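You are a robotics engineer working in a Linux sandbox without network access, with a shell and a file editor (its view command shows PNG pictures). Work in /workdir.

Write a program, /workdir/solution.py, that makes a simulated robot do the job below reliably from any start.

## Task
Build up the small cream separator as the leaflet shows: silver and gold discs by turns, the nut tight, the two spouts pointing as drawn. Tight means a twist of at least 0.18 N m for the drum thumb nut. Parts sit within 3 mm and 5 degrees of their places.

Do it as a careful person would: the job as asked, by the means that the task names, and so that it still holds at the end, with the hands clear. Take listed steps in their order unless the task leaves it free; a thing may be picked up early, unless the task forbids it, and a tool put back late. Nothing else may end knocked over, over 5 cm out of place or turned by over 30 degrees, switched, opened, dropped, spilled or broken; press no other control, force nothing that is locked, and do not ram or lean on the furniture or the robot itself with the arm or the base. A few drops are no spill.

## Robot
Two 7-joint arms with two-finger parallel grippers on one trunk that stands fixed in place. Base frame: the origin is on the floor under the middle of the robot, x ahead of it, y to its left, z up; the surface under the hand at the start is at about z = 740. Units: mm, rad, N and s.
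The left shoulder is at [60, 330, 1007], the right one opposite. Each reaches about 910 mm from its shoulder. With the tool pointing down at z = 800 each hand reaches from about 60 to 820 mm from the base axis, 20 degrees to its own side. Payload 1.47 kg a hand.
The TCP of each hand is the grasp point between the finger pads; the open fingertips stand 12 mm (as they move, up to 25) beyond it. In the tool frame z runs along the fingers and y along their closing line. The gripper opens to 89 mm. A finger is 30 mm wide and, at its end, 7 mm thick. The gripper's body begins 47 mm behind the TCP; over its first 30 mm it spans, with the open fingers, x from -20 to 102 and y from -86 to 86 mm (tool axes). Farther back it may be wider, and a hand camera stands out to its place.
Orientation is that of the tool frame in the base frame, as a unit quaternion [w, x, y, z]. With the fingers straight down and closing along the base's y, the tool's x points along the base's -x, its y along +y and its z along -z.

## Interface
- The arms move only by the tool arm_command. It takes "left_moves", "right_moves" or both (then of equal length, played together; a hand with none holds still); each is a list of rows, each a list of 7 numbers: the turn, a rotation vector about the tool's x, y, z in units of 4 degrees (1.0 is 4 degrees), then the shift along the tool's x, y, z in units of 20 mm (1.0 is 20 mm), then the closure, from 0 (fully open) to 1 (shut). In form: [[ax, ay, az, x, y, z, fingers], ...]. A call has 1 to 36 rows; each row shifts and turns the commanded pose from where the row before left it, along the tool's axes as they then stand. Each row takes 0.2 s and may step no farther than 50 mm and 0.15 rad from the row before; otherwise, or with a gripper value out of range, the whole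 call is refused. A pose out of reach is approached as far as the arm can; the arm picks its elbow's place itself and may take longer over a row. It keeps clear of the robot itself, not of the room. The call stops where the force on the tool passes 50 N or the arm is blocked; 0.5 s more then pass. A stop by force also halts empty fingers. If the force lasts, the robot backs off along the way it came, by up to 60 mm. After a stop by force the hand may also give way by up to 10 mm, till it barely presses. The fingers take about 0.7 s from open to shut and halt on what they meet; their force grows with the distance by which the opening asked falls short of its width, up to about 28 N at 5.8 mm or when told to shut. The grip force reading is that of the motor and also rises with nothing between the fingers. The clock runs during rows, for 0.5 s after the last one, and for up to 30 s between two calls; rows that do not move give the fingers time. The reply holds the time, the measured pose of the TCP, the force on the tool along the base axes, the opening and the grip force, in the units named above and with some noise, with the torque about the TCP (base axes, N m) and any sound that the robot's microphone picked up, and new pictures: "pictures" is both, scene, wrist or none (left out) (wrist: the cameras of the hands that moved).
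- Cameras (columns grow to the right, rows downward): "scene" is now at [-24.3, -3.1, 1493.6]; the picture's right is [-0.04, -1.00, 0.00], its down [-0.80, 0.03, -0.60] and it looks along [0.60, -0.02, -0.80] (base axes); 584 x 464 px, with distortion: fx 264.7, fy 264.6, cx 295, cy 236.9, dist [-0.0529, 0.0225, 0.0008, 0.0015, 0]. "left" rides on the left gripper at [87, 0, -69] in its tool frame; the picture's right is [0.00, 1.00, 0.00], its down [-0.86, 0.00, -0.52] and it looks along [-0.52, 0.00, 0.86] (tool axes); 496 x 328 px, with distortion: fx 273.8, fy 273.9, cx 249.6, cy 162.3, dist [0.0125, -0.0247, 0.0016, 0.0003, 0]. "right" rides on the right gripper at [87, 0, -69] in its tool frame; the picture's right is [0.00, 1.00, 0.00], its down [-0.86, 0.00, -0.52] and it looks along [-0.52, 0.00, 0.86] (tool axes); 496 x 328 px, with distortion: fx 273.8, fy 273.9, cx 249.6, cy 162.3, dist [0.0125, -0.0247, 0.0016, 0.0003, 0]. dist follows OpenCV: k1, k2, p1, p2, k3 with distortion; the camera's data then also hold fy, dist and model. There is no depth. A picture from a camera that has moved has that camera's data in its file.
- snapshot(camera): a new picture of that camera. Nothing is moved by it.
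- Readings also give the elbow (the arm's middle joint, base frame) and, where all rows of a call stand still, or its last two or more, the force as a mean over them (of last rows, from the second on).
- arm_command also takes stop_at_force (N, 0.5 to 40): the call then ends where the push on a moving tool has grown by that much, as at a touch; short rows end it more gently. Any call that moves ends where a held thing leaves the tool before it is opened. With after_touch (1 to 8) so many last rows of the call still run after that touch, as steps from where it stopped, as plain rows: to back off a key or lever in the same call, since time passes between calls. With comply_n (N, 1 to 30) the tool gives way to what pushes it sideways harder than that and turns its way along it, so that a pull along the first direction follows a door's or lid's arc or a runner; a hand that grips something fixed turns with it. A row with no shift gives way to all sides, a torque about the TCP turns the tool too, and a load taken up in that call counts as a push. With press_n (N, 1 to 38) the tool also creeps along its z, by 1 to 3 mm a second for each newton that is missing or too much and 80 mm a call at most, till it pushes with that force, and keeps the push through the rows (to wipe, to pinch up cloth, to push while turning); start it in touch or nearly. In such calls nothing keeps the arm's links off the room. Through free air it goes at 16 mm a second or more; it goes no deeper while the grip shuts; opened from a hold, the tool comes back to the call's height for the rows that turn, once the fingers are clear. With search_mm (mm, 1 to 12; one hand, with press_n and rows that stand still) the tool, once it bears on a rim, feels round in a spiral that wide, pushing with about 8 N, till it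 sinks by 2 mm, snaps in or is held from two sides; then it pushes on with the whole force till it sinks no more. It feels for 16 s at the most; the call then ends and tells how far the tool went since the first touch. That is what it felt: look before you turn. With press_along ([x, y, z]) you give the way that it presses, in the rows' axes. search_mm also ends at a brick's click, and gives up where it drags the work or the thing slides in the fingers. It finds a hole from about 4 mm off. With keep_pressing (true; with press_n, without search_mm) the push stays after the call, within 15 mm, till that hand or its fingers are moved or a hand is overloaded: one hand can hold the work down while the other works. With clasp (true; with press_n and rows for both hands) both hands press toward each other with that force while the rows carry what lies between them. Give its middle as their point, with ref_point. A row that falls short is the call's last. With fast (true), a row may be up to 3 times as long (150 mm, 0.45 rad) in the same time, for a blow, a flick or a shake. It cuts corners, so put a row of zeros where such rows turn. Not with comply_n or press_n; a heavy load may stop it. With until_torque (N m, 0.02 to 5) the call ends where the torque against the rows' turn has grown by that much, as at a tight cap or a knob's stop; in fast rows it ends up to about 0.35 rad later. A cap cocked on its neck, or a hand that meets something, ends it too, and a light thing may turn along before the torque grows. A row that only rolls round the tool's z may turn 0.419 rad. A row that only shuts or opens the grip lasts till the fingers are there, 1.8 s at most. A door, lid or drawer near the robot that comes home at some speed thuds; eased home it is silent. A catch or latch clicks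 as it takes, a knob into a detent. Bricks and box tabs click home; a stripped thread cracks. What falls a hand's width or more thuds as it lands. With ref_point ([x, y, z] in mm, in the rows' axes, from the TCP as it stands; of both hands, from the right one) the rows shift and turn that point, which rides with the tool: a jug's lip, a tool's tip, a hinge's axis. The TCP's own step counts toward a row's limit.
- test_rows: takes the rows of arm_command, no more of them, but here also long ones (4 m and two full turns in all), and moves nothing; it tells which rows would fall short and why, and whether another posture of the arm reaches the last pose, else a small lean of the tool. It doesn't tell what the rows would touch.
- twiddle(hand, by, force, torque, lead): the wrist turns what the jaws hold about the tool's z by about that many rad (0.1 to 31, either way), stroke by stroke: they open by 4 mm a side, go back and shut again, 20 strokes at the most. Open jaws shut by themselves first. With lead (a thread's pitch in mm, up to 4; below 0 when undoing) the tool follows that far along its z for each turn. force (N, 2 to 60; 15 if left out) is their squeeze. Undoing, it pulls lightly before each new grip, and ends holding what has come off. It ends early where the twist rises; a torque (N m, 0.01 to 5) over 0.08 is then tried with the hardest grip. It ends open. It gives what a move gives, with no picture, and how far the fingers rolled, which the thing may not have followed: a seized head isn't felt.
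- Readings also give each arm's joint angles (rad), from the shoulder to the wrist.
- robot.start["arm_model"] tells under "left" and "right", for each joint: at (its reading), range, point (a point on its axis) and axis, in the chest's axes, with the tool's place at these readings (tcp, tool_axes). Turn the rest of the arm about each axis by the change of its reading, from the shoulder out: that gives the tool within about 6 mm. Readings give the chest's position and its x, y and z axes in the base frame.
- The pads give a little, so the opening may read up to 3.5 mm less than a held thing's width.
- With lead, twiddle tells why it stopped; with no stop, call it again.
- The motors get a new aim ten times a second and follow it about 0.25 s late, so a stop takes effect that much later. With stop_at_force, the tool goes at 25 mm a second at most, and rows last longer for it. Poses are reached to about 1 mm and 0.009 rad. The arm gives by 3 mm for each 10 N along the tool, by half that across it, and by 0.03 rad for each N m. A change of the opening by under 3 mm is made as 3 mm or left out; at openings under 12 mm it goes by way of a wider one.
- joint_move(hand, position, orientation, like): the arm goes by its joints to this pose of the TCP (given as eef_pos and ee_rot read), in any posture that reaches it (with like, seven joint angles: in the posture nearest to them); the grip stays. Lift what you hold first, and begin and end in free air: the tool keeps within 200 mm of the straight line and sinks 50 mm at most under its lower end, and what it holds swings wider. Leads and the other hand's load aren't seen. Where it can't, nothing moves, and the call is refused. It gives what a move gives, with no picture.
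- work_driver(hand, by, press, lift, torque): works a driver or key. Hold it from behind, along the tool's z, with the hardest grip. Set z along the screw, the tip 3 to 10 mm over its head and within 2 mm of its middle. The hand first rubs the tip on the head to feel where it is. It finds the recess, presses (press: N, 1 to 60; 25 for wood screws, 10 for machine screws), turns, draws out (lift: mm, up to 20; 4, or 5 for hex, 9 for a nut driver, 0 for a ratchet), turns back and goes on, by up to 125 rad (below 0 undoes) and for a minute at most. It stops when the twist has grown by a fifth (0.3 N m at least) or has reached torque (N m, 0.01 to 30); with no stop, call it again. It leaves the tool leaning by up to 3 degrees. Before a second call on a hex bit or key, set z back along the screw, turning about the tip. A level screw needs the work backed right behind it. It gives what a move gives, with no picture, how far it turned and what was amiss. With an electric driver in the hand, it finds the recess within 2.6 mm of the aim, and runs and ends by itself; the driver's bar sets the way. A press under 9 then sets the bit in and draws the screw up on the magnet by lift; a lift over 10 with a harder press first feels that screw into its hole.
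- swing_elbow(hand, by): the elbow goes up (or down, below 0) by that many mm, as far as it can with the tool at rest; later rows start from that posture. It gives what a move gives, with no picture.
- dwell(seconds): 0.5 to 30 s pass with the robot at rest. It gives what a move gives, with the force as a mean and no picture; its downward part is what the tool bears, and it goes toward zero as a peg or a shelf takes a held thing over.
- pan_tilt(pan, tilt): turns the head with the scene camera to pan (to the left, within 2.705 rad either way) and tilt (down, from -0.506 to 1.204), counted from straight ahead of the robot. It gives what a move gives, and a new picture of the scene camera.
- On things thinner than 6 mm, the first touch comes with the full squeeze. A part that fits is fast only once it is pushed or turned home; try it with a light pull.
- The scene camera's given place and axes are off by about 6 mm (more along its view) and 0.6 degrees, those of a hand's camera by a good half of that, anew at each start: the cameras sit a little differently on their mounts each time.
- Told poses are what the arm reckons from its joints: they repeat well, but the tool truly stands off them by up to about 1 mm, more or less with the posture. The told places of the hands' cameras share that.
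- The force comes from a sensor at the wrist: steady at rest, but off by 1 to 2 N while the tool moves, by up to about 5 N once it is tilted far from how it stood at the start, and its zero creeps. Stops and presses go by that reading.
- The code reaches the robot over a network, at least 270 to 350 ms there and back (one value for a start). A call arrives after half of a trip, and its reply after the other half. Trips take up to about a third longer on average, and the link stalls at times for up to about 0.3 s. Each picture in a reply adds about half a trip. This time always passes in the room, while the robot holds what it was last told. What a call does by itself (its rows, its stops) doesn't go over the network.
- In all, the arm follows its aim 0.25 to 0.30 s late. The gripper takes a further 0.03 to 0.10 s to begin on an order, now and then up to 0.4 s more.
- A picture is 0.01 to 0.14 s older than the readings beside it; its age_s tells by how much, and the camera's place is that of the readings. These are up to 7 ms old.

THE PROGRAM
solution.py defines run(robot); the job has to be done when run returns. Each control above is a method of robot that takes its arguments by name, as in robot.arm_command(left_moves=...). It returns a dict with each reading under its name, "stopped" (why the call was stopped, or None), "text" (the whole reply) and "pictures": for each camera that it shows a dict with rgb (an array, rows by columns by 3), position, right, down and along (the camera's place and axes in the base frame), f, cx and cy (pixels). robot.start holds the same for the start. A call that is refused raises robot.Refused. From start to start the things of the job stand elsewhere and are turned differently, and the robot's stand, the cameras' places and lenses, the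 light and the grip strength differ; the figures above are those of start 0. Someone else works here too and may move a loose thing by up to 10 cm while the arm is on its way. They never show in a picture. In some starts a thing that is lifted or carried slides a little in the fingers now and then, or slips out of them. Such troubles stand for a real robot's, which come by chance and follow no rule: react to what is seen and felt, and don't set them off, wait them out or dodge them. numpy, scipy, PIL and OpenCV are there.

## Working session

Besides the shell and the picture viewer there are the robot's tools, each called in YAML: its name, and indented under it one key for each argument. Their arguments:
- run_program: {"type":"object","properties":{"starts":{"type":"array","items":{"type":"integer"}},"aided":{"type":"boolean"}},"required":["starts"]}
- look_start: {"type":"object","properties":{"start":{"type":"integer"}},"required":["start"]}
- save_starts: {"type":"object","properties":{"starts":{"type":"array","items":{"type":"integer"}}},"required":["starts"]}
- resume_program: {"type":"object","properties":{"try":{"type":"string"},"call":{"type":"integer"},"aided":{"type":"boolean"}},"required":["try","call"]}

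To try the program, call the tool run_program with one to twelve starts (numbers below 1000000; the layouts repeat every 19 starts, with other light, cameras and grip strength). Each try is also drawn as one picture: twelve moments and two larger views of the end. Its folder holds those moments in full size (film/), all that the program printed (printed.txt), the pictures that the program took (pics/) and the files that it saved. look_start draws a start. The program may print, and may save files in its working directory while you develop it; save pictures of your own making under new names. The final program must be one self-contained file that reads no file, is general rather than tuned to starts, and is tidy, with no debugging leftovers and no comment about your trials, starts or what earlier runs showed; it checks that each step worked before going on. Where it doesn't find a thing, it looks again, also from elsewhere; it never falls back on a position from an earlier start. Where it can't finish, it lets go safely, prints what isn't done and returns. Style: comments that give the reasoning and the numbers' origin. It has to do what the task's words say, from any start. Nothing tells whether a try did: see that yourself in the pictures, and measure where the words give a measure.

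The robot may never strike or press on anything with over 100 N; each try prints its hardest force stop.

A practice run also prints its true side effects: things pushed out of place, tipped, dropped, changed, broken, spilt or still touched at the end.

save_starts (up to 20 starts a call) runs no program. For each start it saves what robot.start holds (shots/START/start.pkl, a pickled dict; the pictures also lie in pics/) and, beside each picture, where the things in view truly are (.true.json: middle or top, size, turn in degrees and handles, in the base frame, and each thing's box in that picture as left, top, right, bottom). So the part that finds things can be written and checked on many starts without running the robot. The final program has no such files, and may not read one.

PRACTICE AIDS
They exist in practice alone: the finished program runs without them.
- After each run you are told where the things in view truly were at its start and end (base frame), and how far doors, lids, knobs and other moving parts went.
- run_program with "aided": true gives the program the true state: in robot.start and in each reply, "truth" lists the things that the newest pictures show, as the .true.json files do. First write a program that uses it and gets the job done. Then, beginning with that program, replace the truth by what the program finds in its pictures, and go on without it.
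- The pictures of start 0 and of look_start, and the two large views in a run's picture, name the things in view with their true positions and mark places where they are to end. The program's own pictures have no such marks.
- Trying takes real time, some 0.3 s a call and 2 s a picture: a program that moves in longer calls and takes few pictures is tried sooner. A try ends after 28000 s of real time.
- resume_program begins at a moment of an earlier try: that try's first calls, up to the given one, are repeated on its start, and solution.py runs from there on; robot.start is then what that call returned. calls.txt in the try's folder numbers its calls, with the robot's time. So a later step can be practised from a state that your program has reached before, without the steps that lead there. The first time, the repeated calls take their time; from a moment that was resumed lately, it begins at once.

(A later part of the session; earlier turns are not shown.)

```bash
cd /workdir/dev; cat p3_room.py p4_look.py
```

```text
def apart(middles, radii, cylinders):
    """For each pose (first axis), the least distance between its balls and upright cylinders."""
    beside = np.hypot(middles[..., 0, None] - cylinders[:, 0], middles[..., 1, None] - cylinders[:, 1]) - cylinders[:, 2]
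    above = middles[..., 2, None] - cylinders[:, 3]
    distance = np.where((beside > 0) & (above > 0), np.hypot(beside, above), np.maximum(beside, above))
    return (distance.min(2) - radii).min(1)


class Room:
    """What stands on the table, and the ways past it."""

    def __init__(self):
        self.stack, self.loose, self.pegs = [], [], []
        self.leaflet = None
        self.all_known = False

    def cylinders(self, without=()):
        """Everything but these bodies. While a part is missing, the whole table counts as full to the tank's height."""
        found = [footprint(body) for body in self.stack + self.loose if body not in without]
        found += [[(*peg[:2], 7, TABLE + 41), (*peg[:2], 56, TABLE + 12)] for peg in self.pegs
                  if not any(np.linalg.norm(body.foot[:2] - peg[:2]) < 20 for body in without)]
        return np.vstack(found + [(600, 0, 2000, 0 if self.all_known else TABLE + 112)])

    def off_leaflet(self, points):
        """From these points to the leaning sheet or what is behind it, less 25 mm for the head camera's error."""
        middle, angle = self.leaflet
        back, along, up = np.moveaxis((points - middle) @ np.array([toward(angle), toward(angle + 90), UP]).T, -1, 0)
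        return np.linalg.norm(np.maximum([0.454 * up - 0.891 * back, abs(along) - 210, up - 265], 0), axis=0) - 25

    def clearance(self, hand, poses, gap, near=(), load=None):
        """The least distance from the hand to anything, for each pose. The fingers may be at the bodies `near`."""
        middles, radii = hand.balls(poses, gap)
        body, fingers = slice(FINGER_BALLS, None), slice(FINGER_BALLS)
        distances = [apart(middles[:, body], radii[body], self.cylinders()) + 5,
                     (middles[:, body, 2] - radii[body]).min(1) - TABLE,
                     apart(middles[:, fingers], radii[fingers], self.cylinders(near)),
                     (self.off_leaflet(middles) - radii).min(1)]
        if not near:
            distances.append((middles[:, fingers, 2] - radii[fingers]).min(1) - TABLE)
        if load is not None:
            feet, others = poses[:, :3] + tool_axes(poses) @ load.foot, self.cylinders(near)
            distances += [apart(feet[:, None], 0, others + [0, 0, load.shape.radius, 0]),
                          self.off_leaflet(feet) - load.shape.radius]
            if load.kind in TROUGHS:
                trough = feet[:, None] + toward(load.yaw + poses[:, 3])[:, None] * np.array([70, 90, 110])[:, None]
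                distances += [apart(trough + 18 * UP, 14, others), self.off_leaflet(trough).min(1) - 14]
        return np.minimum.reduce(distances)

    def free_places(self, body, ground):
        """Where a part could be set down, the nearest first.

        A disc needs an empty peg. For the others, any point midway between two
        places where things have stood (`ground`) is sure to be on the table.
        """
        if body.kind in ON_PEGS:
            places = [peg for peg in self.pegs if all(np.linalg.norm(peg - one.foot) > 50 for one in self.loose)]
        else:
            middles = (np.array(ground)[:, None, :2] + np.array(ground)[:, :2]).reshape(-1, 2) / 2
            middles = np.unique(np.round(middles / 20) * 20, axis=0)
            middles = np.c_[middles, np.full(len(middles), TABLE)]
            room = np.minimum(apart(middles[:, None] - 100 * UP, 0, self.cylinders([body])[:-1]),
                              self.off_leaflet(middles))
            places = middles[room > (125 if body.kind in TROUGHS else body.shape.radius) + 30]
        return sorted(places, key=lambda place: np.linalg.norm(place - body.foot))

    def route(self, hand, start, goal, gap, load=None):
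        """The shortest of some up-across-down ways that is in reach and keeps 20 mm off everything, or None."""
        rises = (0, 30, 60, 100, 150, 210, 280)
        middle = (start + goal) / 2
        inward = np.r_[-toward(hand.outward(middle)), 0, 0, 0]
        stops = [None] + [raised(middle, up) + back * inward for up in (60, 160, 260) for back in (-90, 0, 110)]
        ends = self.clearance(hand, np.array([start, goal]), gap, load=load)
        least = min(0, hand.slack(np.array([start, goal]), True).min() - 1)
        tested = {}

        def free(a, b, margin):
            key = (a.tobytes(), b.tobytes(), margin)
            if key not in tested:
                poses = between([a, b], 20, 10)
                tested[key] = (hand.slack(poses, True).min() >= least
                               and self.clearance(hand, poses, gap, load=load).min() >= margin)
            return tested[key]

        ways = [[start, raised(start, up), *([] if stop is None else [stop]), raised(goal, down), goal]
                for up in rises for down in rises for stop in stops]
        ways.sort(key=lambda way: np.linalg.norm(np.diff(way, axis=0)[:, :3], axis=1).sum() + 20 * len(way))
        for across in (20, 8):
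            for way in ways:
                margins = [min(ends[0] - 2, 0)] + [across] * (len(way) - 3) + [min(ends[1] - 2, 0)]
                if all(free(a, b, margin) for a, b, margin in zip(way[:-1], way[1:], margins)):
                    return way[1:]
        return None


class Grip:
    """How a kind of part is held (mm, degrees).

    width: between the pads. spare: how much wider they come down. low: the
    lowest finger corner over the part's foot. depth: how far behind the
    fingertips the part's axis crosses the pads. aside: from that axis to the
    TCP, for a wall that is pinched. lean: the most that the tool may lean.
    """

    def __init__(self, width, spare, low, depth, lean, aside=0.0):
        self.width, self.opening, self.low, self.depth = width, min(width + spare, OPEN), low, depth
        self.lean, self.aside = lean, aside

    def height(self, lean):
        """The height of the held point over the foot, and how far toward the pad's low corner it lies."""
        back, angle = -6 * np.clip(lean / 15, -1, 1), np.radians(abs(lean))
        return self.low + self.depth * np.cos(angle) + (15 - abs(back)) * np.sin(angle), back

    def poses(self, foot, headings, lean, side):
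        height, back = self.height(lean)
        poses = np.zeros((len(headings), 6))
        poses[:, 3], poses[:, 4] = headings, lean
        poses[:, :3] = foot + height * UP - tool_axes(poses) @ [back, side * self.aside, finger_reach(self.width) - self.depth]
        return poses


DISC_GRIP = Grip(56, 18, -7, 5, 40)
GRIPS = {
    "base": Grip(14, 26, 44, 12, 48),
    "silver": DISC_GRIP,
    "gold": DISC_GRIP,
    "top": Grip(22.4, 24, 17.5, 6, 32),
    "hood": Grip(67.6, 21, 16, 8, 40),
    "nut": Grip(26.4, 22, 3, 5, 40),
    "milk": Grip(5, 13, 24, 8, 32, 54.3),
    "cream": Grip(5, 13, 24, 8, 32, 54.3),
    "chamber": Grip(5, 13, 29, 8, 32, 54.3),
    "float": Grip(13.6, 22, 12.5, 6, 32),
    "tank": Grip(23.6, 30, 83, 10, 52),
}
FLAT_GRIP = Grip(56, 8, 0, 0.8, 0)
LEANS = (0, 8, 16, 24, 32, 40, 46, 52, -8, -16, -24)
LOOK_RISE = 65


def grip_for(body):
    return FLAT_GRIP if GRIPS[body.kind] is DISC_GRIP and body.foot[2] < PEG_SHOULDER - 4 else GRIPS[body.kind]


class Transfer:
    """One hand's way to take a part and to set it down at a target, over which it first rises by `lift`."""

    def __init__(self, hand, body, pick, target, place, lift, cost):
        self.hand, self.body, self.pick = hand, body, pick
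        self.target, self.place, self.lift, self.cost = target, place, lift, cost


def plan_transfer(room, hands, body, target, lift, upright=False, least=1.0):
    """The easiest transfer of a body to the place of `target` that keeps `least` mm off everything; or None.

    The tool keeps its lean, so the part stays upright. If the target has a yaw,
    the part has to end at it, give or take the turns after which it repeats.
    """
    grip, options = grip_for(body), []
    stack = room.stack + [body] if np.linalg.norm(target.foot[:2] - room.stack[0].foot[:2]) < 20 else [target]
    source = room.stack + [body] if np.linalg.norm(body.foot[:2] - room.stack[0].foot[:2]) < 60 else [body]

    def costs(hand, poses, rise, gap, near):
        slack = np.minimum(hand.slack(poses), hand.slack(raised(poses, rise)))
        cost = np.full(len(poses), np.inf)
        good = slack > 3
        if good.any():
            clear = np.minimum.reduce([room.clearance(hand, raised(poses[good], up), gap, near) for up in (0, 30)])
            cost[good] = np.where(clear > least, 0.08 * abs(poses[good, 3] - hand.outward(poses[good]))
                                  + 0.04 * np.maximum(-hand.side * poses[good, 1], 0)
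                                  - 0.25 * np.minimum(slack[good], 35) - 2.0 * np.minimum(clear, 10), np.inf)
        return cost

    for hand in hands:
        headings = hand.outward(body.foot) + np.arange(-140.0, 141, 10)
        ends, allowed = hand.outward(target.foot) + np.arange(-140.0, 141, 10), True
        if target.yaw is not None:
            turn = target.yaw - body.yaw
            ends += wrap(headings[0] + turn - ends[0], 10)
            allowed = abs(wrap(ends - headings[:, None] - turn, PERIODS[body.kind])) < 1
        for lean in [lean for lean in LEANS if abs(lean) <= (0 if upright else grip.lean)]:
            for side in (-1, 1) if grip.aside else (0,):
                picks, places = grip.poses(body.foot, headings, lean, side), grip.poses(target.foot, ends, lean, side)
                first = costs(hand, picks, LOOK_RISE, grip.opening, source)
                # The camera should see the part past its neighbours.
                eyes = picks[:, :3] + tool_axes(picks) @ CAMERA
                sight = np.linspace(eyes, np.tile(body.at(body.shape.height), (len(eyes), 1)), 7, axis=1)
                first += 30 * (apart(sight, 6, room.cylinders(source)) < 0)
                if body.kind in TROUGHS:
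                    first[abs(wrap(headings + 90 * side - body.yaw)) < 40] = np.inf
                if not np.isfinite(first).any():
                    continue
                total = first[:, None] + costs(hand, places, lift, grip.width + 12, stack)
                total = np.where(allowed, total + 0.02 * abs(ends - headings[:, None]) + max(0.6 * lean, -lean), np.inf)
                i, j = np.unravel_index(total.argmin(), total.shape)
                if np.isfinite(total[i, j]):
                    options.append(Transfer(hand, body, picks[i], target, places[j], lift, total[i, j]))
    return min(options, key=lambda option: option.cost, default=None)


# The leaflet's steps, each with the height over the table at which the part's foot comes to rest.
STEPS = [("base", 95.0), ("silver", 105.5), ("gold", 110.3), ("silver", 115.0), ("gold", 119.8), ("silver", 124.5),
         ("top", 129.3), ("hood", 103.0), ("nut", 163.0), ("milk", 104.0), ("cream", 134.0), ("chamber", 164.0),
         ("float", 183.0), ("tank", 201.0)]
# From 450 mm a hand's camera takes in 800 by 540 mm, so these views cover all that the arms can reach.
SURVEY = {"left": [(400, 280), (760, 270)], "right": [(420, -150), (460, -520), (720, -470), (760, -120)]}
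TRIES = 6


class Lookout:
    """Moves the hands about, and keeps track of where things are."""

    def __init__(self, robot):
        self.link, self.room = Link(robot), Room()
        self.hands = [Hand(self.link, "left"), Hand(self.link, "right")]
        self.centres = {}
        self.hints, self.ground = [], []

    def travel(self, hand, goal, **options):
        way = self.room.route(hand, hand.aim, goal, max(hand.gap(), hand.opening), hand.load)
        if way is None:
            raise Trouble(f"there is no free way for the {hand.name} hand")
        hand.must_move(*way, **options)

    def park(self, hand):
        if np.linalg.norm(hand.aim[:3] - hand.home()[:3]) > 30:
            self.travel(hand, hand.home())
        if hand.wound_up():
            hand.unwind(hand.home())

    def go(self, hand, goal):
        """Move there past everything, once the other arm is out of the way, and take a picture."""
        self.park(self.hands[hand is self.hands[0]])
        self.travel(hand, goal, pictures="wrist")
        return hand.view()

    def look_at(self, hand, point, distance, lean=31, swing=0):
        """A picture of a point from the clear pose nearest to the wanted one; None if there is no such pose.

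        At a lean of 31 degrees the camera looks straight down.
        """
        choices = [(abs(tilt - lean) + 0.3 * abs(turn - swing) + 60 * abs(far - 1),
                    hand.sighting(point, far * distance, hand.outward(point) + turn, tilt))
                   for tilt in (0, 10, 20, 31, 40, 50) for turn in range(-120, 121, 20) for far in (0.85, 1, 1.2)]
        poses = np.array([pose for _, pose in sorted(choices, key=lambda choice: choice[0])])
        poses = poses[hand.slack(poses) > 5]
        if len(poses):
            poses = poses[self.room.clearance(hand, poses, max(hand.gap(), hand.opening)) > 22]
        return self.go(hand, poses[0]) if len(poses) else None

    def nearest_hand(self, point):
        return min(self.hands, key=lambda hand: np.linalg.norm(point - hand.shoulder))

    def find_stand(self):
        """Clear the head camera's view, and find the stand and the leaflet with it."""
        for hand in self.hands:
            hand.unwind(hand.home())
        TAG[0] = "scene"
        stand = None
        for pan, tilt in ((-0.1, 0.92), (0.3, 0.85), (-0.5, 0.85), (0.0, 0.7), (0.1, 1.1)):
            view = View(self.link.call("pan_tilt", pan=pan, tilt=tilt)["pictures"]["scene"])
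            stands = [body for body in detect(view, ["stand"]) if body.merit > 0.55]
            stand = stand or max(stands, key=lambda body: body.merit, default=None)
            self.room.leaflet = self.room.leaflet or find_leaflet(view)
            dbg("scene", stand and stand.foot, stand and stand.merit, self.room.leaflet)
            if stand and self.room.leaflet:
                self.room.stack = [stand]
                return
        raise Trouble("the stand and the leaflet were not found")

    def set_camera(self, hand):
        """Calibrate a hand's camera on the stand. Returns the views taken, the one from afar first."""
        TAG[0] = "cal"
        hand.opening = 0
        far = self.look_at(hand, self.room.stack[0].at(60), 400)
        if far is None:
            raise Trouble(f"the {hand.name} hand can't look at the stand")
        stand = Body("stand", locate(far, self.room.stack[0], grid(40, 1.5), STANDING).foot)
        views = [self.look_at(hand, stand.at(105), 180, lean, swing)
                 for lean, swing in ((40, -60), (0, -80), (0, 0), (40, 0), (40, 60), (0, 80))]
        views = [view for view in views if view]
        mount, stand, quality = calibrate(views, stand) if len(views) > 3 else (None, None, 0)
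        dbg("cal", hand.name, len(views), mount[:3], np.degrees(mount[3:]), stand.foot, quality)
        if quality < 0.55:
            raise Trouble(f"the {hand.name} camera could not be set by the stand")
        hand.mount = mount
        far.remount(mount)
        # Each arm keeps its own measure of the stand, which has that arm's errors in it.
        self.centres[hand] = self.room.stack[0].foot = stand.foot
        return [far, *views]

    def survey(self):
        """Calibrate both cameras, and find the crank and the parts."""
        wide, close = [], []
        for hand in self.hands[::-1]:
            views = self.set_camera(hand)
            close += views
            TAG[0] = "survey"
            wide += views[:1] + [self.look_at(hand, np.r_[spot, TABLE], 450) for spot in SURVEY[hand.name]]
        self.room.stack[0].yaw = crank_direction(close, self.room.stack[0])
        dbg("crank", self.room.stack[0].yaw)
        self.take_stock([view for view in wide if view])
        self.search()

    def wanted(self):
        return [kind for kind, _ in STEPS[len(self.room.stack) - 1:]]

    def missing(self):
        kinds = self.wanted()
        for body in self.room.loose:
            kinds.remove(body.kind)
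        return kinds

    def take_stock(self, views):
        """Add the missing parts that these pictures show: large ones first, and no two in one place."""
        found = []
        for view in views:
            for body in detect(view, [kind for kind in SHAPES if kind in self.missing()]):
                if body.kind in TROUGHS:
                    body.yaw = trough_direction(view, body)
                if body.kind not in TROUGHS or body.yaw is not None:
                    found.append(body)
        for body in sorted(found, key=lambda body: (list(SHAPES).index(body.kind), -body.merit)):
            if (body.merit > 0.62 and body.kind in self.missing()
                    and not any(overlap(body, other) for other in self.room.loose + self.room.stack[:1])):
                self.room.loose.append(body)
                dbg("  stock", body.kind, np.round(body.foot), body.merit)
                self.ground.append(body.foot)
                if body.foot[2] > TABLE + 10:
                    self.room.pegs = [peg for peg in self.room.pegs if np.linalg.norm(peg - body.foot) > 40] + [body.foot]
        self.room.all_known = not self.missing()

    def lose(self, body):
        """A part is not where it was; it will be looked for round that place first."""
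        self.room.loose.remove(body)
        self.hints.append(body.foot)
        self.room.all_known = False

    def search(self):
        """Look until no part is missing: round the hinted places, then all over the table from new sides."""
        TAG[0] = "search"
        spots = [np.r_[x, y, TABLE] for y in (300, 30, -240, -510) for x in (380, 700)]
        looks = [(np.r_[hint[:2], TABLE], swing) for swing in (0, 70, -70) for hint in self.hints]
        self.hints = []
        for point, swing in looks + [(spot, swing) for swing in (60, -60) for spot in spots]:
            if not self.missing():
                return
            dbg("search", self.missing(), point, swing)
            hand = self.nearest_hand(point)
            hand.opening = 0
            view = self.look_at(hand, point, 360, swing=swing)
            self.take_stock([view] if view else [])

    def neighbours(self, body):
        return [other for other in self.room.loose + self.room.stack
                if other is not body and np.linalg.norm(other.foot[:2] - body.foot[:2]) < 220]

    def confirm(self, view, body):
        """The body as this close picture shows it, within 8 mm of where it was."""
        blockers = self.neighbours(body)
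        seen = locate(view, body, grid(8, 1), STANDING if body.tip_angle() < 1 else TIPPED, blockers)
        dbg(TAG[0], body.kind, seen.foot - body.foot, seen.merit, colouring(view, seen, blockers))
        if seen.merit < 0.5 or colouring(view, seen, blockers) < 0.5:
            self.lose(body)
            raise Trouble(f"the {NAMES[body.kind]} is not where it was")
        return seen

    def check_neighbours(self, view, body):
        """Someone may have moved a part that this picture should show, perhaps into the hand's way."""
        for other in self.neighbours(body):
            blockers = self.neighbours(other)
            if other in self.room.loose and visible_outline(view, other, blockers)[3] > 0.7:
                seen = locate(view, other, grid(8, 1), STANDING, blockers, tries=2)
                if seen.merit < 0.7: dbg("  neighbour", other.kind, seen.merit, colouring(view, seen, blockers))
                if seen.merit < 0.4:
                    self.lose(other)
                    raise Trouble(f"the {NAMES[other.kind]} is not where it was")

    def read_socket(self, base):
        """Look at the drum base from the side to learn how its socket is turned."""
        TAG[0] = "marks"
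        for hand in sorted(self.hands, key=lambda hand: np.linalg.norm(base.foot - hand.shoulder)):
            for angle in (90, -90, 180, 0):
                view = self.look_at(hand, base.at(40) + 100 * toward(hand.outward(base.foot) + angle), 200, 20)
                if view is None or visible_outline(view, base, self.neighbours(base))[3] < 0.5:
                    continue
                yaw, plainness = socket_direction(view, self.confirm(view, base), self.neighbours(base))
                dbg("marks", yaw, plainness)
                if plainness > 0.09:
                    base.yaw = yaw
                    return
        raise Trouble("the drum base's marks were not seen")
```

```bash
cd /workdir/dev; cat p5_job.py
```

```text
# 0.18 N m is asked; the rest allows for the wrist sensor's error.
TIGHT = 0.26
# The drum's square socket can turn this far (degrees) each way on the spindle.
SOCKET_PLAY = 8.0


class Job(Lookout):
    """Builds the separator, one checked step after the other."""

    def __init__(self, robot):
        super().__init__(robot)
        self.bearer = None
        self.nut_tight = False

    def target(self, hand, kind, seat):
        stand = self.room.stack[0]
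        yaw = stand.yaw + TROUGHS.get(kind, 0) if kind in PERIODS else None
        return Body(kind, self.centres.get(hand, stand.foot) + seat * UP, yaw=yaw)

    def plan_to_stand(self, body, seat, least):
        """A disc is let go on the stem, just before the fingertips (7 mm below it) meet the stand or the disc under it."""
        target = self.target(None, body.kind, max(seat + 6, 120) if GRIPS[body.kind] is DISC_GRIP else seat)
        top = max(part.at(part.shape.height)[2] for part in self.room.stack)
        return plan_transfer(self.room, self.hands, body, target, max(top + 22 - target.foot[2], 30),
                             upright=body.kind == "nut", least=least)

    def plan_to_table(self, body, seat, least):
        """A transfer to a free place from which the part can then be taken to the stand."""
        index = self.room.loose.index(body)
        for place in self.room.free_places(body, self.ground)[:30]:
            transfer = plan_transfer(self.room, self.hands, body, Body(body.kind, place), 45, least=least)
            if transfer:
                yaw = None if body.yaw is None else body.yaw + transfer.place[3] - transfer.pick[3]
                self.room.loose[index] = Body(body.kind, place, yaw=yaw)
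                onward = self.plan_to_stand(self.room.loose[index], seat, 5.0)
                self.room.loose[index] = body
                if onward:
                    return transfer
        return None

    def plan(self, kind, seat):
        """The next transfer for this step. The hand's balls are a few mm oversize, which a last try makes use of."""
        bodies = [body for body in self.room.loose if body.kind == kind]
        if not bodies:
            raise Trouble(f"the {NAMES[kind]} was not found")
        if kind == "base" and bodies[0].yaw is None:
            self.read_socket(bodies[0])
        for least in (1.0, -6.0):
            for planner in (self.plan_to_stand, self.plan_to_table):
                transfers = [transfer for body in bodies if (transfer := planner(body, seat, least))]
                if transfers:
                    return min(transfers, key=lambda transfer: transfer.cost)
        self.lose(bodies[0])
        raise Trouble(f"no hand can take the {NAMES[kind]}")

    def grasp(self, transfer):
        """Look at the part from just above, come down round it and shut the fingers."""
        hand, body, grip = transfer.hand, transfer.body, grip_for(transfer.body)
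        dbg("=====", body.kind, hand.name, transfer.pick, transfer.place, transfer.cost)
        if hand.wound_up():
            dbg("unwind", np.degrees(hand.read("joint angles")), hand.read("elbow"))
            self.park(hand)
        TAG[0] = "look"
        hand.opening = grip.opening
        view = self.go(hand, raised(transfer.pick, LOOK_RISE))
        seen = self.confirm(view, body)
        self.check_neighbours(view, body)
        self.follow_trough(view, seen)
        tip = Rotation.align_vectors([seen.axes[:, 2]], [UP])[0].as_matrix()
        foot = np.r_[seen.foot[:2], body.foot[2]]
        pose = pose_of(foot + tip @ (transfer.pick[:3] - body.foot), tip @ tool_axes(transfer.pick), transfer.pick[3])
        body.foot, body.axes, body.yaw = foot, seen.axes, seen.yaw
        TAG[0] = "down"
        hand.must_move(pose + np.r_[(LOOK_RISE - 10) * seen.axes[:, 2], 0, 0, 0], settle=0)
        if not hand.move(raised(pose, 2 * (grip is FLAT_GRIP)), step=4, stop_at_force=7, pictures="wrist") and hand.aim[2] > pose[2] + 3:
            self.lose(body)
            raise Trouble(f"the fingers met something over the {NAMES[body.kind]}")
        if grip is FLAT_GRIP:
            hand.move(raised(pose, -5), step=1, stop_at_force=2.5, pictures="wrist")
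            dbg("touch", hand.aim[2] - pose[2], hand.pose()[2] - pose[2], hand.read("wrist_force"))
        # In the hand's shade colours fade, so only the edges tell whether the part is still there.
        view, blockers = hand.view(), self.neighbours(body)
        merit = locate(view, body, grid(3, 1), STANDING, blockers).merit
        dbg("down", merit, visible_outline(view, body, blockers)[3])
        if merit < 0.3 < visible_outline(view, body, blockers)[3]:
            self.lose(body)
            raise Trouble(f"the {NAMES[body.kind]} has gone from under the hand")
        # The full squeeze comes at 6 mm under the width; asking for less would only shoot a slipping part away.
        TAG[0] = "shut"
        hand.set_opening(grip.width - 8, pictures="wrist")
        dbg("gap", hand.gap(), hand.read("finger_force"), hand.read("wrist_force"))
        if abs(hand.gap() - grip.width) > (2.5 if grip.aside else 4.5):
            self.lose(body)
            raise Trouble(f"the {NAMES[body.kind]} is not between the fingers")
        # The part's height is still known here, so this picture tells its swell and where it sits in the hand.
        view = hand.view()
        seen = locate(view, body, grid(5, 1), (1, 1, 0.02, FIXED, FIXED, 0.3), blockers)
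        dbg("shut", seen.foot - body.foot, seen.merit, seen.swell)
        if body.kind in TROUGHS:
            # The wall has flats; settling on one, the pads swing the spout about themselves by up to 4 degrees.
            seen.yaw += wrap(bearing(seen.foot - view.tool[:3]) - bearing(body.foot - view.tool[:3]))
        hand.hold(seen if seen.merit > 0.45 else body, view.tool)
        hand.load.merit = max(seen.merit, 0.5)
        hand.source = body, pose[3]
        self.room.loose.remove(body)

    @staticmethod
    def follow_trough(view, body):
        """Update a spout's direction if the picture shows its trough plainly."""
        yaw = trough_direction(view, body) if body.kind in TROUGHS else None
        if yaw is not None: dbg("  trough", wrap(yaw - body.yaw))
        if yaw is not None and abs(wrap(yaw - body.yaw)) < 20:
            body.yaw = yaw

    def check_load(self, hand):
        """Find the held part anew in the hand's picture, judging by how well it matched when it was taken.

        A change under 1.4 mm and 2 degrees, or one that matches hardly better, is taken for noise.
        """
        name, view = NAMES[hand.load.kind], hand.view()
        if not hand.holding():
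            raise Trouble(f"the {name} slipped out of the fingers")
        expected, axes = hand.carried(view.tool), tool_axes(view.tool)
        pivot = GRIPS[expected.kind].height(view.tool[4])[0]
        seen, usual = expected, hand.load.merit
        expected.merit = match(view, expected)
        for swing in (0, 6, -6, 12, -12, 20, -20):
            guess = expected.shifted(np.r_[0, 0, 0, np.radians(swing) * axes[:2, 1]], pivot)
            found = locate(view, guess, grid(10, 1) @ axes[:, [0, 2, 1]].T, (1, 1, 1, 0.04, 0.04, FIXED), pivot=pivot)
            seen = max(seen, found, key=lambda body: body.merit)
            if seen.merit > 0.8 * usual:
                break
        slide, tipped = np.linalg.norm(seen.foot - expected.foot), np.linalg.norm(seen.axes[:, 2] - expected.axes[:, 2])
        dbg("held", (seen.foot - expected.foot) @ axes, "tip", np.degrees(tipped), seen.merit, expected.merit, usual, hand.gap())
        if seen.merit < 0.45 * usual:
            raise Trouble(f"the {name} has shifted in the fingers")
        moved = seen.merit > max(0.6 * usual, expected.merit + 0.15) and (slide > 1.4 or np.degrees(tipped) > 2)
        body = seen if moved else expected
        self.follow_trough(view, body)
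        hand.hold(body, view.tool)
        hand.load.merit = usual

    @staticmethod
    def placing(hand, target, heading):
        """The tool pose, near this heading, that stands the held part upright at the target."""
        if target.yaw is not None:
            heading += wrap(target.yaw - hand.load.yaw - heading, PERIODS[target.kind])
        pose = np.r_[0, 0, 0, heading, hand.aim[4:]]
        upright = Rotation.align_vectors([UP], [hand.carried(pose).axes[:, 2]])[0].as_matrix()
        pose = pose_of(pose[:3], upright @ tool_axes(pose), heading)
        pose[:3] = target.foot - hand.carried(pose).foot
        return pose

    @staticmethod
    def lower(hand, pose):
        """Go straight down to this pose, or until the part rests. Returns how far short of the pose that was.

        A stop comes 0.25 s late, which at 7.5 mm a second adds about 6 N.
        """
        beyond = 0 if GRIPS[hand.load.kind] is DISC_GRIP else 4
        if hand.aim[2] > pose[2] + 16 and not hand.move(np.r_[hand.aim[:2], pose[2] + 15, hand.aim[3:]],
                                                        step=2.5, stop_at_force=4, settle=0):
            return hand.aim[2] - pose[2]
        hand.move(np.r_[hand.aim[:2], pose[2] - beyond, hand.aim[3:]], step=1.5, stop_at_force=4)
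        return hand.pose()[2] - pose[2]

    def set_down(self, hand, target, heading, lift):
        """Bring the held part over the target and lower it; if it lands on a rim, look again and feel for the way in."""
        # The arm's height is good to 2 mm. A disc slides on by itself, and the nut waits on the thread's start.
        allowed = {"nut": 13.0, "silver": 12.0, "gold": 12.0}.get(target.kind, 3.5)
        TAG[0] = "hover"
        self.go(hand, raised(self.placing(hand, target, heading), lift))
        for attempt in range(3):
            self.check_load(hand)
            TAG[0] = "place"
            hand.must_move(raised(self.placing(hand, target, heading), lift - 14), step=7, pictures="wrist")
            self.check_load(hand)
            pose = self.placing(hand, target, heading)
            hand.must_move(raised(pose, lift - 16))
            short = self.lower(hand, pose)
            dbg("placed", short, hand.read("wrist_force"), hand.gap())
            if short > allowed and attempt > 0 and hand.holding():
                down = -tool_axes(hand.aim)[2]
                hand.command(np.array([hand.aim] * 3), press_n=8, search_mm=4, press_along=down.tolist())
                short = self.lower(hand, pose)
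                dbg("felt", short, hand.read("wrist_force"), hand.gap())
            if not hand.holding():
                raise Trouble(f"the {NAMES[target.kind]} slipped out of the fingers")
            if short <= allowed:
                return
            hand.must_move(np.r_[hand.aim[:2], pose[2] + lift, hand.aim[3:]], step=6, pictures="wrist")
        raise Trouble(f"the {NAMES[target.kind]} does not go down into its place")

    def lift(self, hand):
        TAG[0] = "lift"
        hand.must_move(raised(hand.aim, 30), step=10, pictures="wrist")
        self.check_load(hand)

    @staticmethod
    def release(hand):
        """Open by 6 mm a side and rise until the fingertips are clear."""
        TAG[0] = "release"
        hand.load = None
        hand.set_opening(hand.gap() + 12)
        hand.must_move(raised(hand.aim, 40), step=10)

    def tighten(self, hand, target):
        """Run the nut down its 2 mm thread until the twist has twice risen to TIGHT with the nut on the hood."""
        TAG[0] = "nut"
        hand.load, grip, firm = None, GRIPS["nut"], 0
        for _ in range(10):
            reply = self.link.call("twiddle", hand=hand.name, by=10.0, force=15, torque=TIGHT, lead=2.0)
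            hand.aim, hand.opening = hand.pose(), grip.width + 12
            view = hand.view()
            nut = locate(view, target, np.arange(-3.0, 14)[:, None] * UP, (0.3, 0.3, 3, 0.02, 0.02, 0.1))
            dbg("twiddle", reply["stopped"], reply["fingers rolled"], hand.aim, "nut", nut.foot - target.foot, nut.merit)
            if nut.merit < 0.5 or colouring(view, nut) < 0.5:
                raise Trouble("the nut has left the stem")
            resisted = "torque" in (reply["stopped"] or "")
            if resisted and nut.foot[2] > target.foot[2] + 4.5:
                # A nut that binds this high has started askew: back it off by a turn.
                self.link.call("twiddle", hand=hand.name, by=-6.0, force=15, lead=-2.0)
                hand.aim, resisted = hand.pose(), False
            firm = firm + 1 if resisted else 0
            # The tool wanders by a few mm, so it is centred anew, high enough to follow 10 rad (3.2 mm) of thread.
            hand.must_move(grip.poses(target.foot + 2 * UP, hand.aim[3:4], 0, 0)[0], step=3)
            if firm == 2:
                # Tightening has driven the drum to the end of its play; bring it back square with the spindle.
                hand.set_opening(grip.width - 8)
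                hand.move(hand.aim + [0, 0, 0, SOCKET_PLAY, 0, 0])
                self.nut_tight = True
                return
        raise Trouble("the nut does not come tight")

    def sits_right(self, view, target):
        """Whether a picture shows the part in its place, and the best fit of it there."""
        below = [body for body in self.room.stack if body is not target]
        rims = [body for body in below if body.shape.radius > 50]
        heights = np.arange(-12.0, 13)[:, None] * UP
        if target.shape.radius > 50:
            guess = target
            seen = locate(view, guess, (grid(3, 1) + heights[:, None]).reshape(-1, 3), (1, 1, 2, 0.02, 0.02, 0.3))
        else:
            # A small part's size tells its distance poorly. Holding it to the axis of the rim round it does that.
            rim = Body(rims[-1].kind, np.r_[target.foot[:2], rims[-1].foot[2]])
            shift = locate(view, rim, grid(3, 1), STANDING, [target]).foot - rim.foot
            guess, play = target.shifted(np.r_[shift, 0, 0]), 0.3 if target.kind == "float" else 0.03
            stem = below[1:2] if target.kind in ON_PEGS else []
            seen = locate(view, guess, heights, (play, play, 3, 0.02, 0.02, 0.3), rims + stem)
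        miss, shown = seen.foot - guess.foot, seen.merit > 0.55 and colouring(view, seen, rims) > 0.5
        dbg("check", target.kind, miss, "tip", seen.tip_angle(), seen.merit, colouring(view, seen, rims))
        right = shown and np.hypot(*miss[:2]) < 3 and miss[2] < (3 if target.shape.radius > 50 else 4.5) and seen.tip_angle() < 3.5
        if target.kind in TROUGHS:
            seen.yaw = trough_direction(view, seen)
            dbg("  trough", seen.yaw)
            shown = shown and seen.yaw is not None
            right = right and shown and abs(wrap(seen.yaw - target.yaw)) < 3
        return right and (target.kind != "nut" or self.nut_tight), seen if shown else None

    def inspect(self, hand, kind, seat):
        """Whether the part sits in its place; it then joins the stack. Seen astray there, it is loose again."""
        TAG[0] = "check"
        target, astray = self.target(hand, kind, seat), []
        point = target.at(target.shape.height) + (45 * toward(target.yaw) if kind in TROUGHS else 0)
        for swing in (0, 80, -80):
            self.room.stack.append(target)
            try:
                view = self.look_at(hand, point, 190, 31 if kind in TROUGHS else 0, swing)
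            finally:
                self.room.stack.pop()
            right, seen = self.sits_right(view, target) if view else (False, None)
            if right:
                self.room.stack.append(target)
                return True
            astray += [seen] if seen else []
        if astray:
            self.room.loose.append(max(astray, key=lambda body: body.merit))
        else:
            self.hints.append(target.foot)
        return False

    def install(self, kind, seat):
        """One step of the leaflet. After a trouble it goes on from what it finds."""
        bearer, self.bearer = self.bearer, None
        # A part that was let go over the stand may have come to rest in its place.
        if bearer and kind in self.missing() and self.inspect(bearer, kind, seat):
            return
        if self.hints or kind in self.missing():
            self.search()
        transfer = self.plan(kind, seat)
        if np.linalg.norm(transfer.target.foot[:2] - self.room.stack[0].foot[:2]) > 20:
            self.grasp(transfer)
            self.lift(transfer.hand)
            self.put_on_table(transfer.hand, transfer.target, transfer.place[3])
            transfer = self.plan(kind, seat)
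        hand = transfer.hand
        self.grasp(transfer)
        target = self.target(hand, kind, transfer.target.foot[2] - self.room.stack[0].foot[2])
        threaded = kind == "nut" and np.linalg.norm(transfer.body.foot[:2] - target.foot[:2]) < 4
        if not threaded:
            self.lift(hand)
        self.bearer = hand
        if not threaded:
            self.set_down(hand, target, transfer.place[3], transfer.lift)
        if kind == "nut":
            self.tighten(hand, target)
        self.release(hand)
        right, self.bearer = self.inspect(hand, kind, seat), None
        if not right:
            raise Trouble(f"the {NAMES[kind]} does not sit right")

    def put_on_table(self, hand, target, heading):
        self.set_down(hand, target, heading, 45)
        body = hand.carried(hand.pose())
        self.room.loose.append(Body(body.kind, np.r_[body.foot[:2], target.foot[2]], yaw=body.yaw))
        self.release(hand)

    def let_go(self, hand):
        """Put a held part back where it came from, or failing that straight down, and open the fingers."""
        if hand.holding():
            source, heading = hand.source
            target = Body(source.kind, source.foot)
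            self.hints.append(source.foot)
            try:
                self.go(hand, raised(self.placing(hand, target, heading), 45))
            except Trouble:
                target.foot[2] = TABLE
            self.lower(hand, self.placing(hand, target, heading))
        self.hints.append(hand.aim[:3])
        if np.linalg.norm(hand.aim[:2] - self.room.stack[0].foot[:2]) > 150:
            self.bearer = None
        self.room.all_known = False
        self.release(hand)

    def recover(self):
        """Empty the hands, and take both home into an easy posture."""
        TAG[0] = "recover"
        for hand in self.hands if self.room.stack else []:
            try:
                if hand.load:
                    self.let_go(hand)
                elif np.linalg.norm(hand.aim[:3] - hand.home()[:3]) > 30:
                    self.release(hand)
                self.park(hand)
                hand.unwind(hand.home())
            except Trouble as trouble:
                print(f"While clearing the hands: {trouble}.")

    def persist(self, action, *arguments):
        """Try an action until it works; whether it did."""
        for _ in range(TRIES):
            try:
                action(*arguments)
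                return True
            except Trouble as trouble:
                dbg("TROUBLE", trouble)
                print(f"Trouble: {trouble}.")
                self.recover()
        return False


def run(robot):
    job = Job(robot)
    if job.persist(job.find_stand) and job.persist(job.survey):
        for kind, seat in STEPS:
            if not job.persist(job.install, kind, seat):
                break
        job.persist(lambda: [job.park(hand) for hand in job.hands])
    left = job.wanted() if job.room.stack else [kind for kind, _ in STEPS]
    print("Not done: " + ", ".join(NAMES[kind] for kind in left) + "." if left else "The separator is built up.")
```

```bash
cd /workdir/dev; cat hook.py build.py
```

```text
# ---- development wrapper ----
import pickle, traceback, time, random
LOG = []
TAG = [""]
DBG = open("dbg.txt", "w")
STATES = {}
JOB = []
INJECT = 0.0
STATE = None
#CONFIG
class Spy:
    def __init__(s, robot):
        s._r = robot; s.start = robot.start; s.Refused = robot.Refused; s.n = 0; s.done = set()
        s.rnd = random.Random(str(robot.start["right_eef_pos"]) + str(INJECT))
    def __getattr__(s, name):
        def f(**k):
            slip = False
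            if INJECT and name == "arm_command" and TAG[0] == "hover":
                key = [a for a in k if a.endswith("_moves")][0]; job = JOB[0]; hand = job.hands[key[0] == "r"]
                if hand.load and len(job.room.stack) not in s.done:
                    s.done.add(len(job.room.stack))
                    if s.rnd.random() < INJECT:
                        rows = [list(r) for r in k[key][:s.rnd.randint(2, min(len(k[key]), 16))]]
                        rows[-1][6] = max(0, 1 - (hand.gap() + 8) / 89); slip = True
                        k = {key: rows}; dbg("INJECT", hand.load.kind, len(rows))
            r = getattr(s._r, name)(**k); s.n += 1
            if slip:
                r = dict(r); r["stopped"] = "injected slip"; hand.opening = 89 * (1 - rows[-1][6])
            rec = {a: b for a, b in r.items() if a != "pictures"}
            rec["pictures"] = {c: {a: (cv2.imencode(".png", b)[1] if a == "rgb" else b) for a, b in p.items()} for c, p in (r.get("pictures") or {}).items()}
            LOG.append(dict(n=s.n, call=name, args=k, rep=rec, tag=TAG[0]))
            if "out of reach" in r["text"]:
                dbg("  SHORT", [l[:230] for l in r["text"].split("\n") if "out of reach" in l])
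            odd = [l for l in r["text"].split("\n") if not l.startswith(("left", "right", "chest", "head pan", "time_s", "fingers rolled", "strokes", "picture", "taken")) and "as much as was asked" not in l]
            if odd: dbg("  TEXT", name, [l[:200] for l in odd])
            return r
        return f
def dbg(*a):
    print(f"[{len(LOG)}]", *[np.round(v, 2) if isinstance(v, (np.ndarray, float, np.floating)) else v for v in a], file=DBG, flush=True)
np.set_printoptions(suppress=True, linewidth=200)
def _b(b): return (b.kind, b.foot.tolist(), np.array(b.axes).tolist(), None if b.yaw is None else float(b.yaw))
def dump(job):
    r = job.room; L = lambda v: [np.array(x).tolist() for x in v]
    return dict(mounts=L(h.mount for h in job.hands), centres=L(job.centres[h] for h in job.hands), stack=[_b(b) for b in r.stack], loose=[_b(b) for b in r.loose],
                pegs=L(r.pegs), leaflet=L(r.leaflet), ground=L(job.ground), hints=L(job.hints), known=r.all_known, tight=job.nut_tight,
                bearer=job.bearer and job.bearer.name, start={k: job.link.robot.start[k] for k in ("chest position", "chest axes", "arm_model")},
                last={k: v for k, v in job.link.last.items() if k.startswith(("left_", "right_"))}, opening=[h.opening for h in job.hands])
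def restore(robot, s):
    robot.start = {**s["last"], **robot.start, **s["start"]}
    job = Job(robot); r = job.room; A = lambda v: [np.array(x) for x in v]; B = lambda v: [Body(k, f, np.array(a), y) for k, f, a, y in v]
    for h, m, c, o in zip(job.hands, A(s["mounts"]), A(s["centres"]), s["opening"]): h.mount = m; job.centres[h] = c; h.opening = o
    r.stack, r.loose, r.pegs, r.leaflet, r.all_known = B(s["stack"]), B(s["loose"]), A(s["pegs"]), tuple(A(s["leaflet"])), s["known"]
    job.ground, job.hints, job.nut_tight = A(s["ground"]), A(s["hints"]), s["tight"]
    job.bearer = {h.name: h for h in job.hands}.get(s["bearer"])
    return job
_install, _init = Job.install, Job.__init__
def install(self, kind, seat):
    STATES[len(LOG)] = dump(self); _install(self, kind, seat)
def init(self, robot):
    _init(self, robot); JOB[:] = [self]
Job.install, Job.__init__ = install, init
_run = run
def _dev(robot):
    if STATE: job = restore(robot, STATE)
    else:
        job = Job(robot); job.persist(job.find_stand); job.persist(job.survey)
    for kind, seat in STEPS[len(job.room.stack) - 1:][:COUNT]:
        if not job.persist(job.install, kind, seat):
            dbg("GAVE UP", kind); print("gave up", kind)
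            if kind not in ("silver", "gold", "top", "nut", "float"): break
            job.room.stack.append(job.target(None, kind, seat))
            while True:
                try: job.missing(); break
                except ValueError: job.room.loose.remove([b for b in job.room.loose if b.kind == kind][-1])
def run(robot):
    global print
    try:
        if INJECT:
            import builtins
            print = lambda *a, **k: builtins.print(*a, **k) if k or not a[0].startswith("Trouble") else None
        (_dev if INJECT or STATE else _run)(Spy(robot))
    except Exception:
        dbg(traceback.format_exc()); print(traceback.format_exc()[-200:])
    finally:
        pickle.dump(LOG, open("log.pkl", "wb")); pickle.dump(STATES, open("states.pkl", "wb"))
        print("calls", len(LOG), "cpu", round(time.process_time(), 1))
# build.py [inject=P] [state=RUN:start:call] [count=N] [tries=N]
import sys,glob,ast,pickle
o=dict(a.split('=') for a in sys.argv[1:])
src=''.join(open(f).read() for f in sorted(glob.glob('/workdir/dev/p[0-9]_*.py')))
cfg=f"INJECT = {o.get('inject',0)}\nCOUNT = {o.get('count',20)}\nTRIES = {o.get('tries','TRIES')}\n"
if 'state' in o:
    import numpy as np
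    r,s,c=o['state'].split(':'); d=glob.glob(f'/workdir/runs/{int(r):03d}_start{s}*')[0]
    S=pickle.load(open(d+'/states.pkl','rb'))
    def plain(v): return {k:plain(x) for k,x in v.items()} if isinstance(v,dict) else [plain(x) for x in v] if isinstance(v,(list,tuple)) else v.tolist() if hasattr(v,'tolist') else v
    if int(c) not in S: print('calls with state',list(S)); sys.exit(1)
    cfg+=f"STATE = {plain(S[int(c)])!r}\n"
src+=open('/workdir/dev/hook.py').read().replace('#CONFIG\n',cfg)
ast.parse(src); open('/workdir/solution.py','w').write(src)
```

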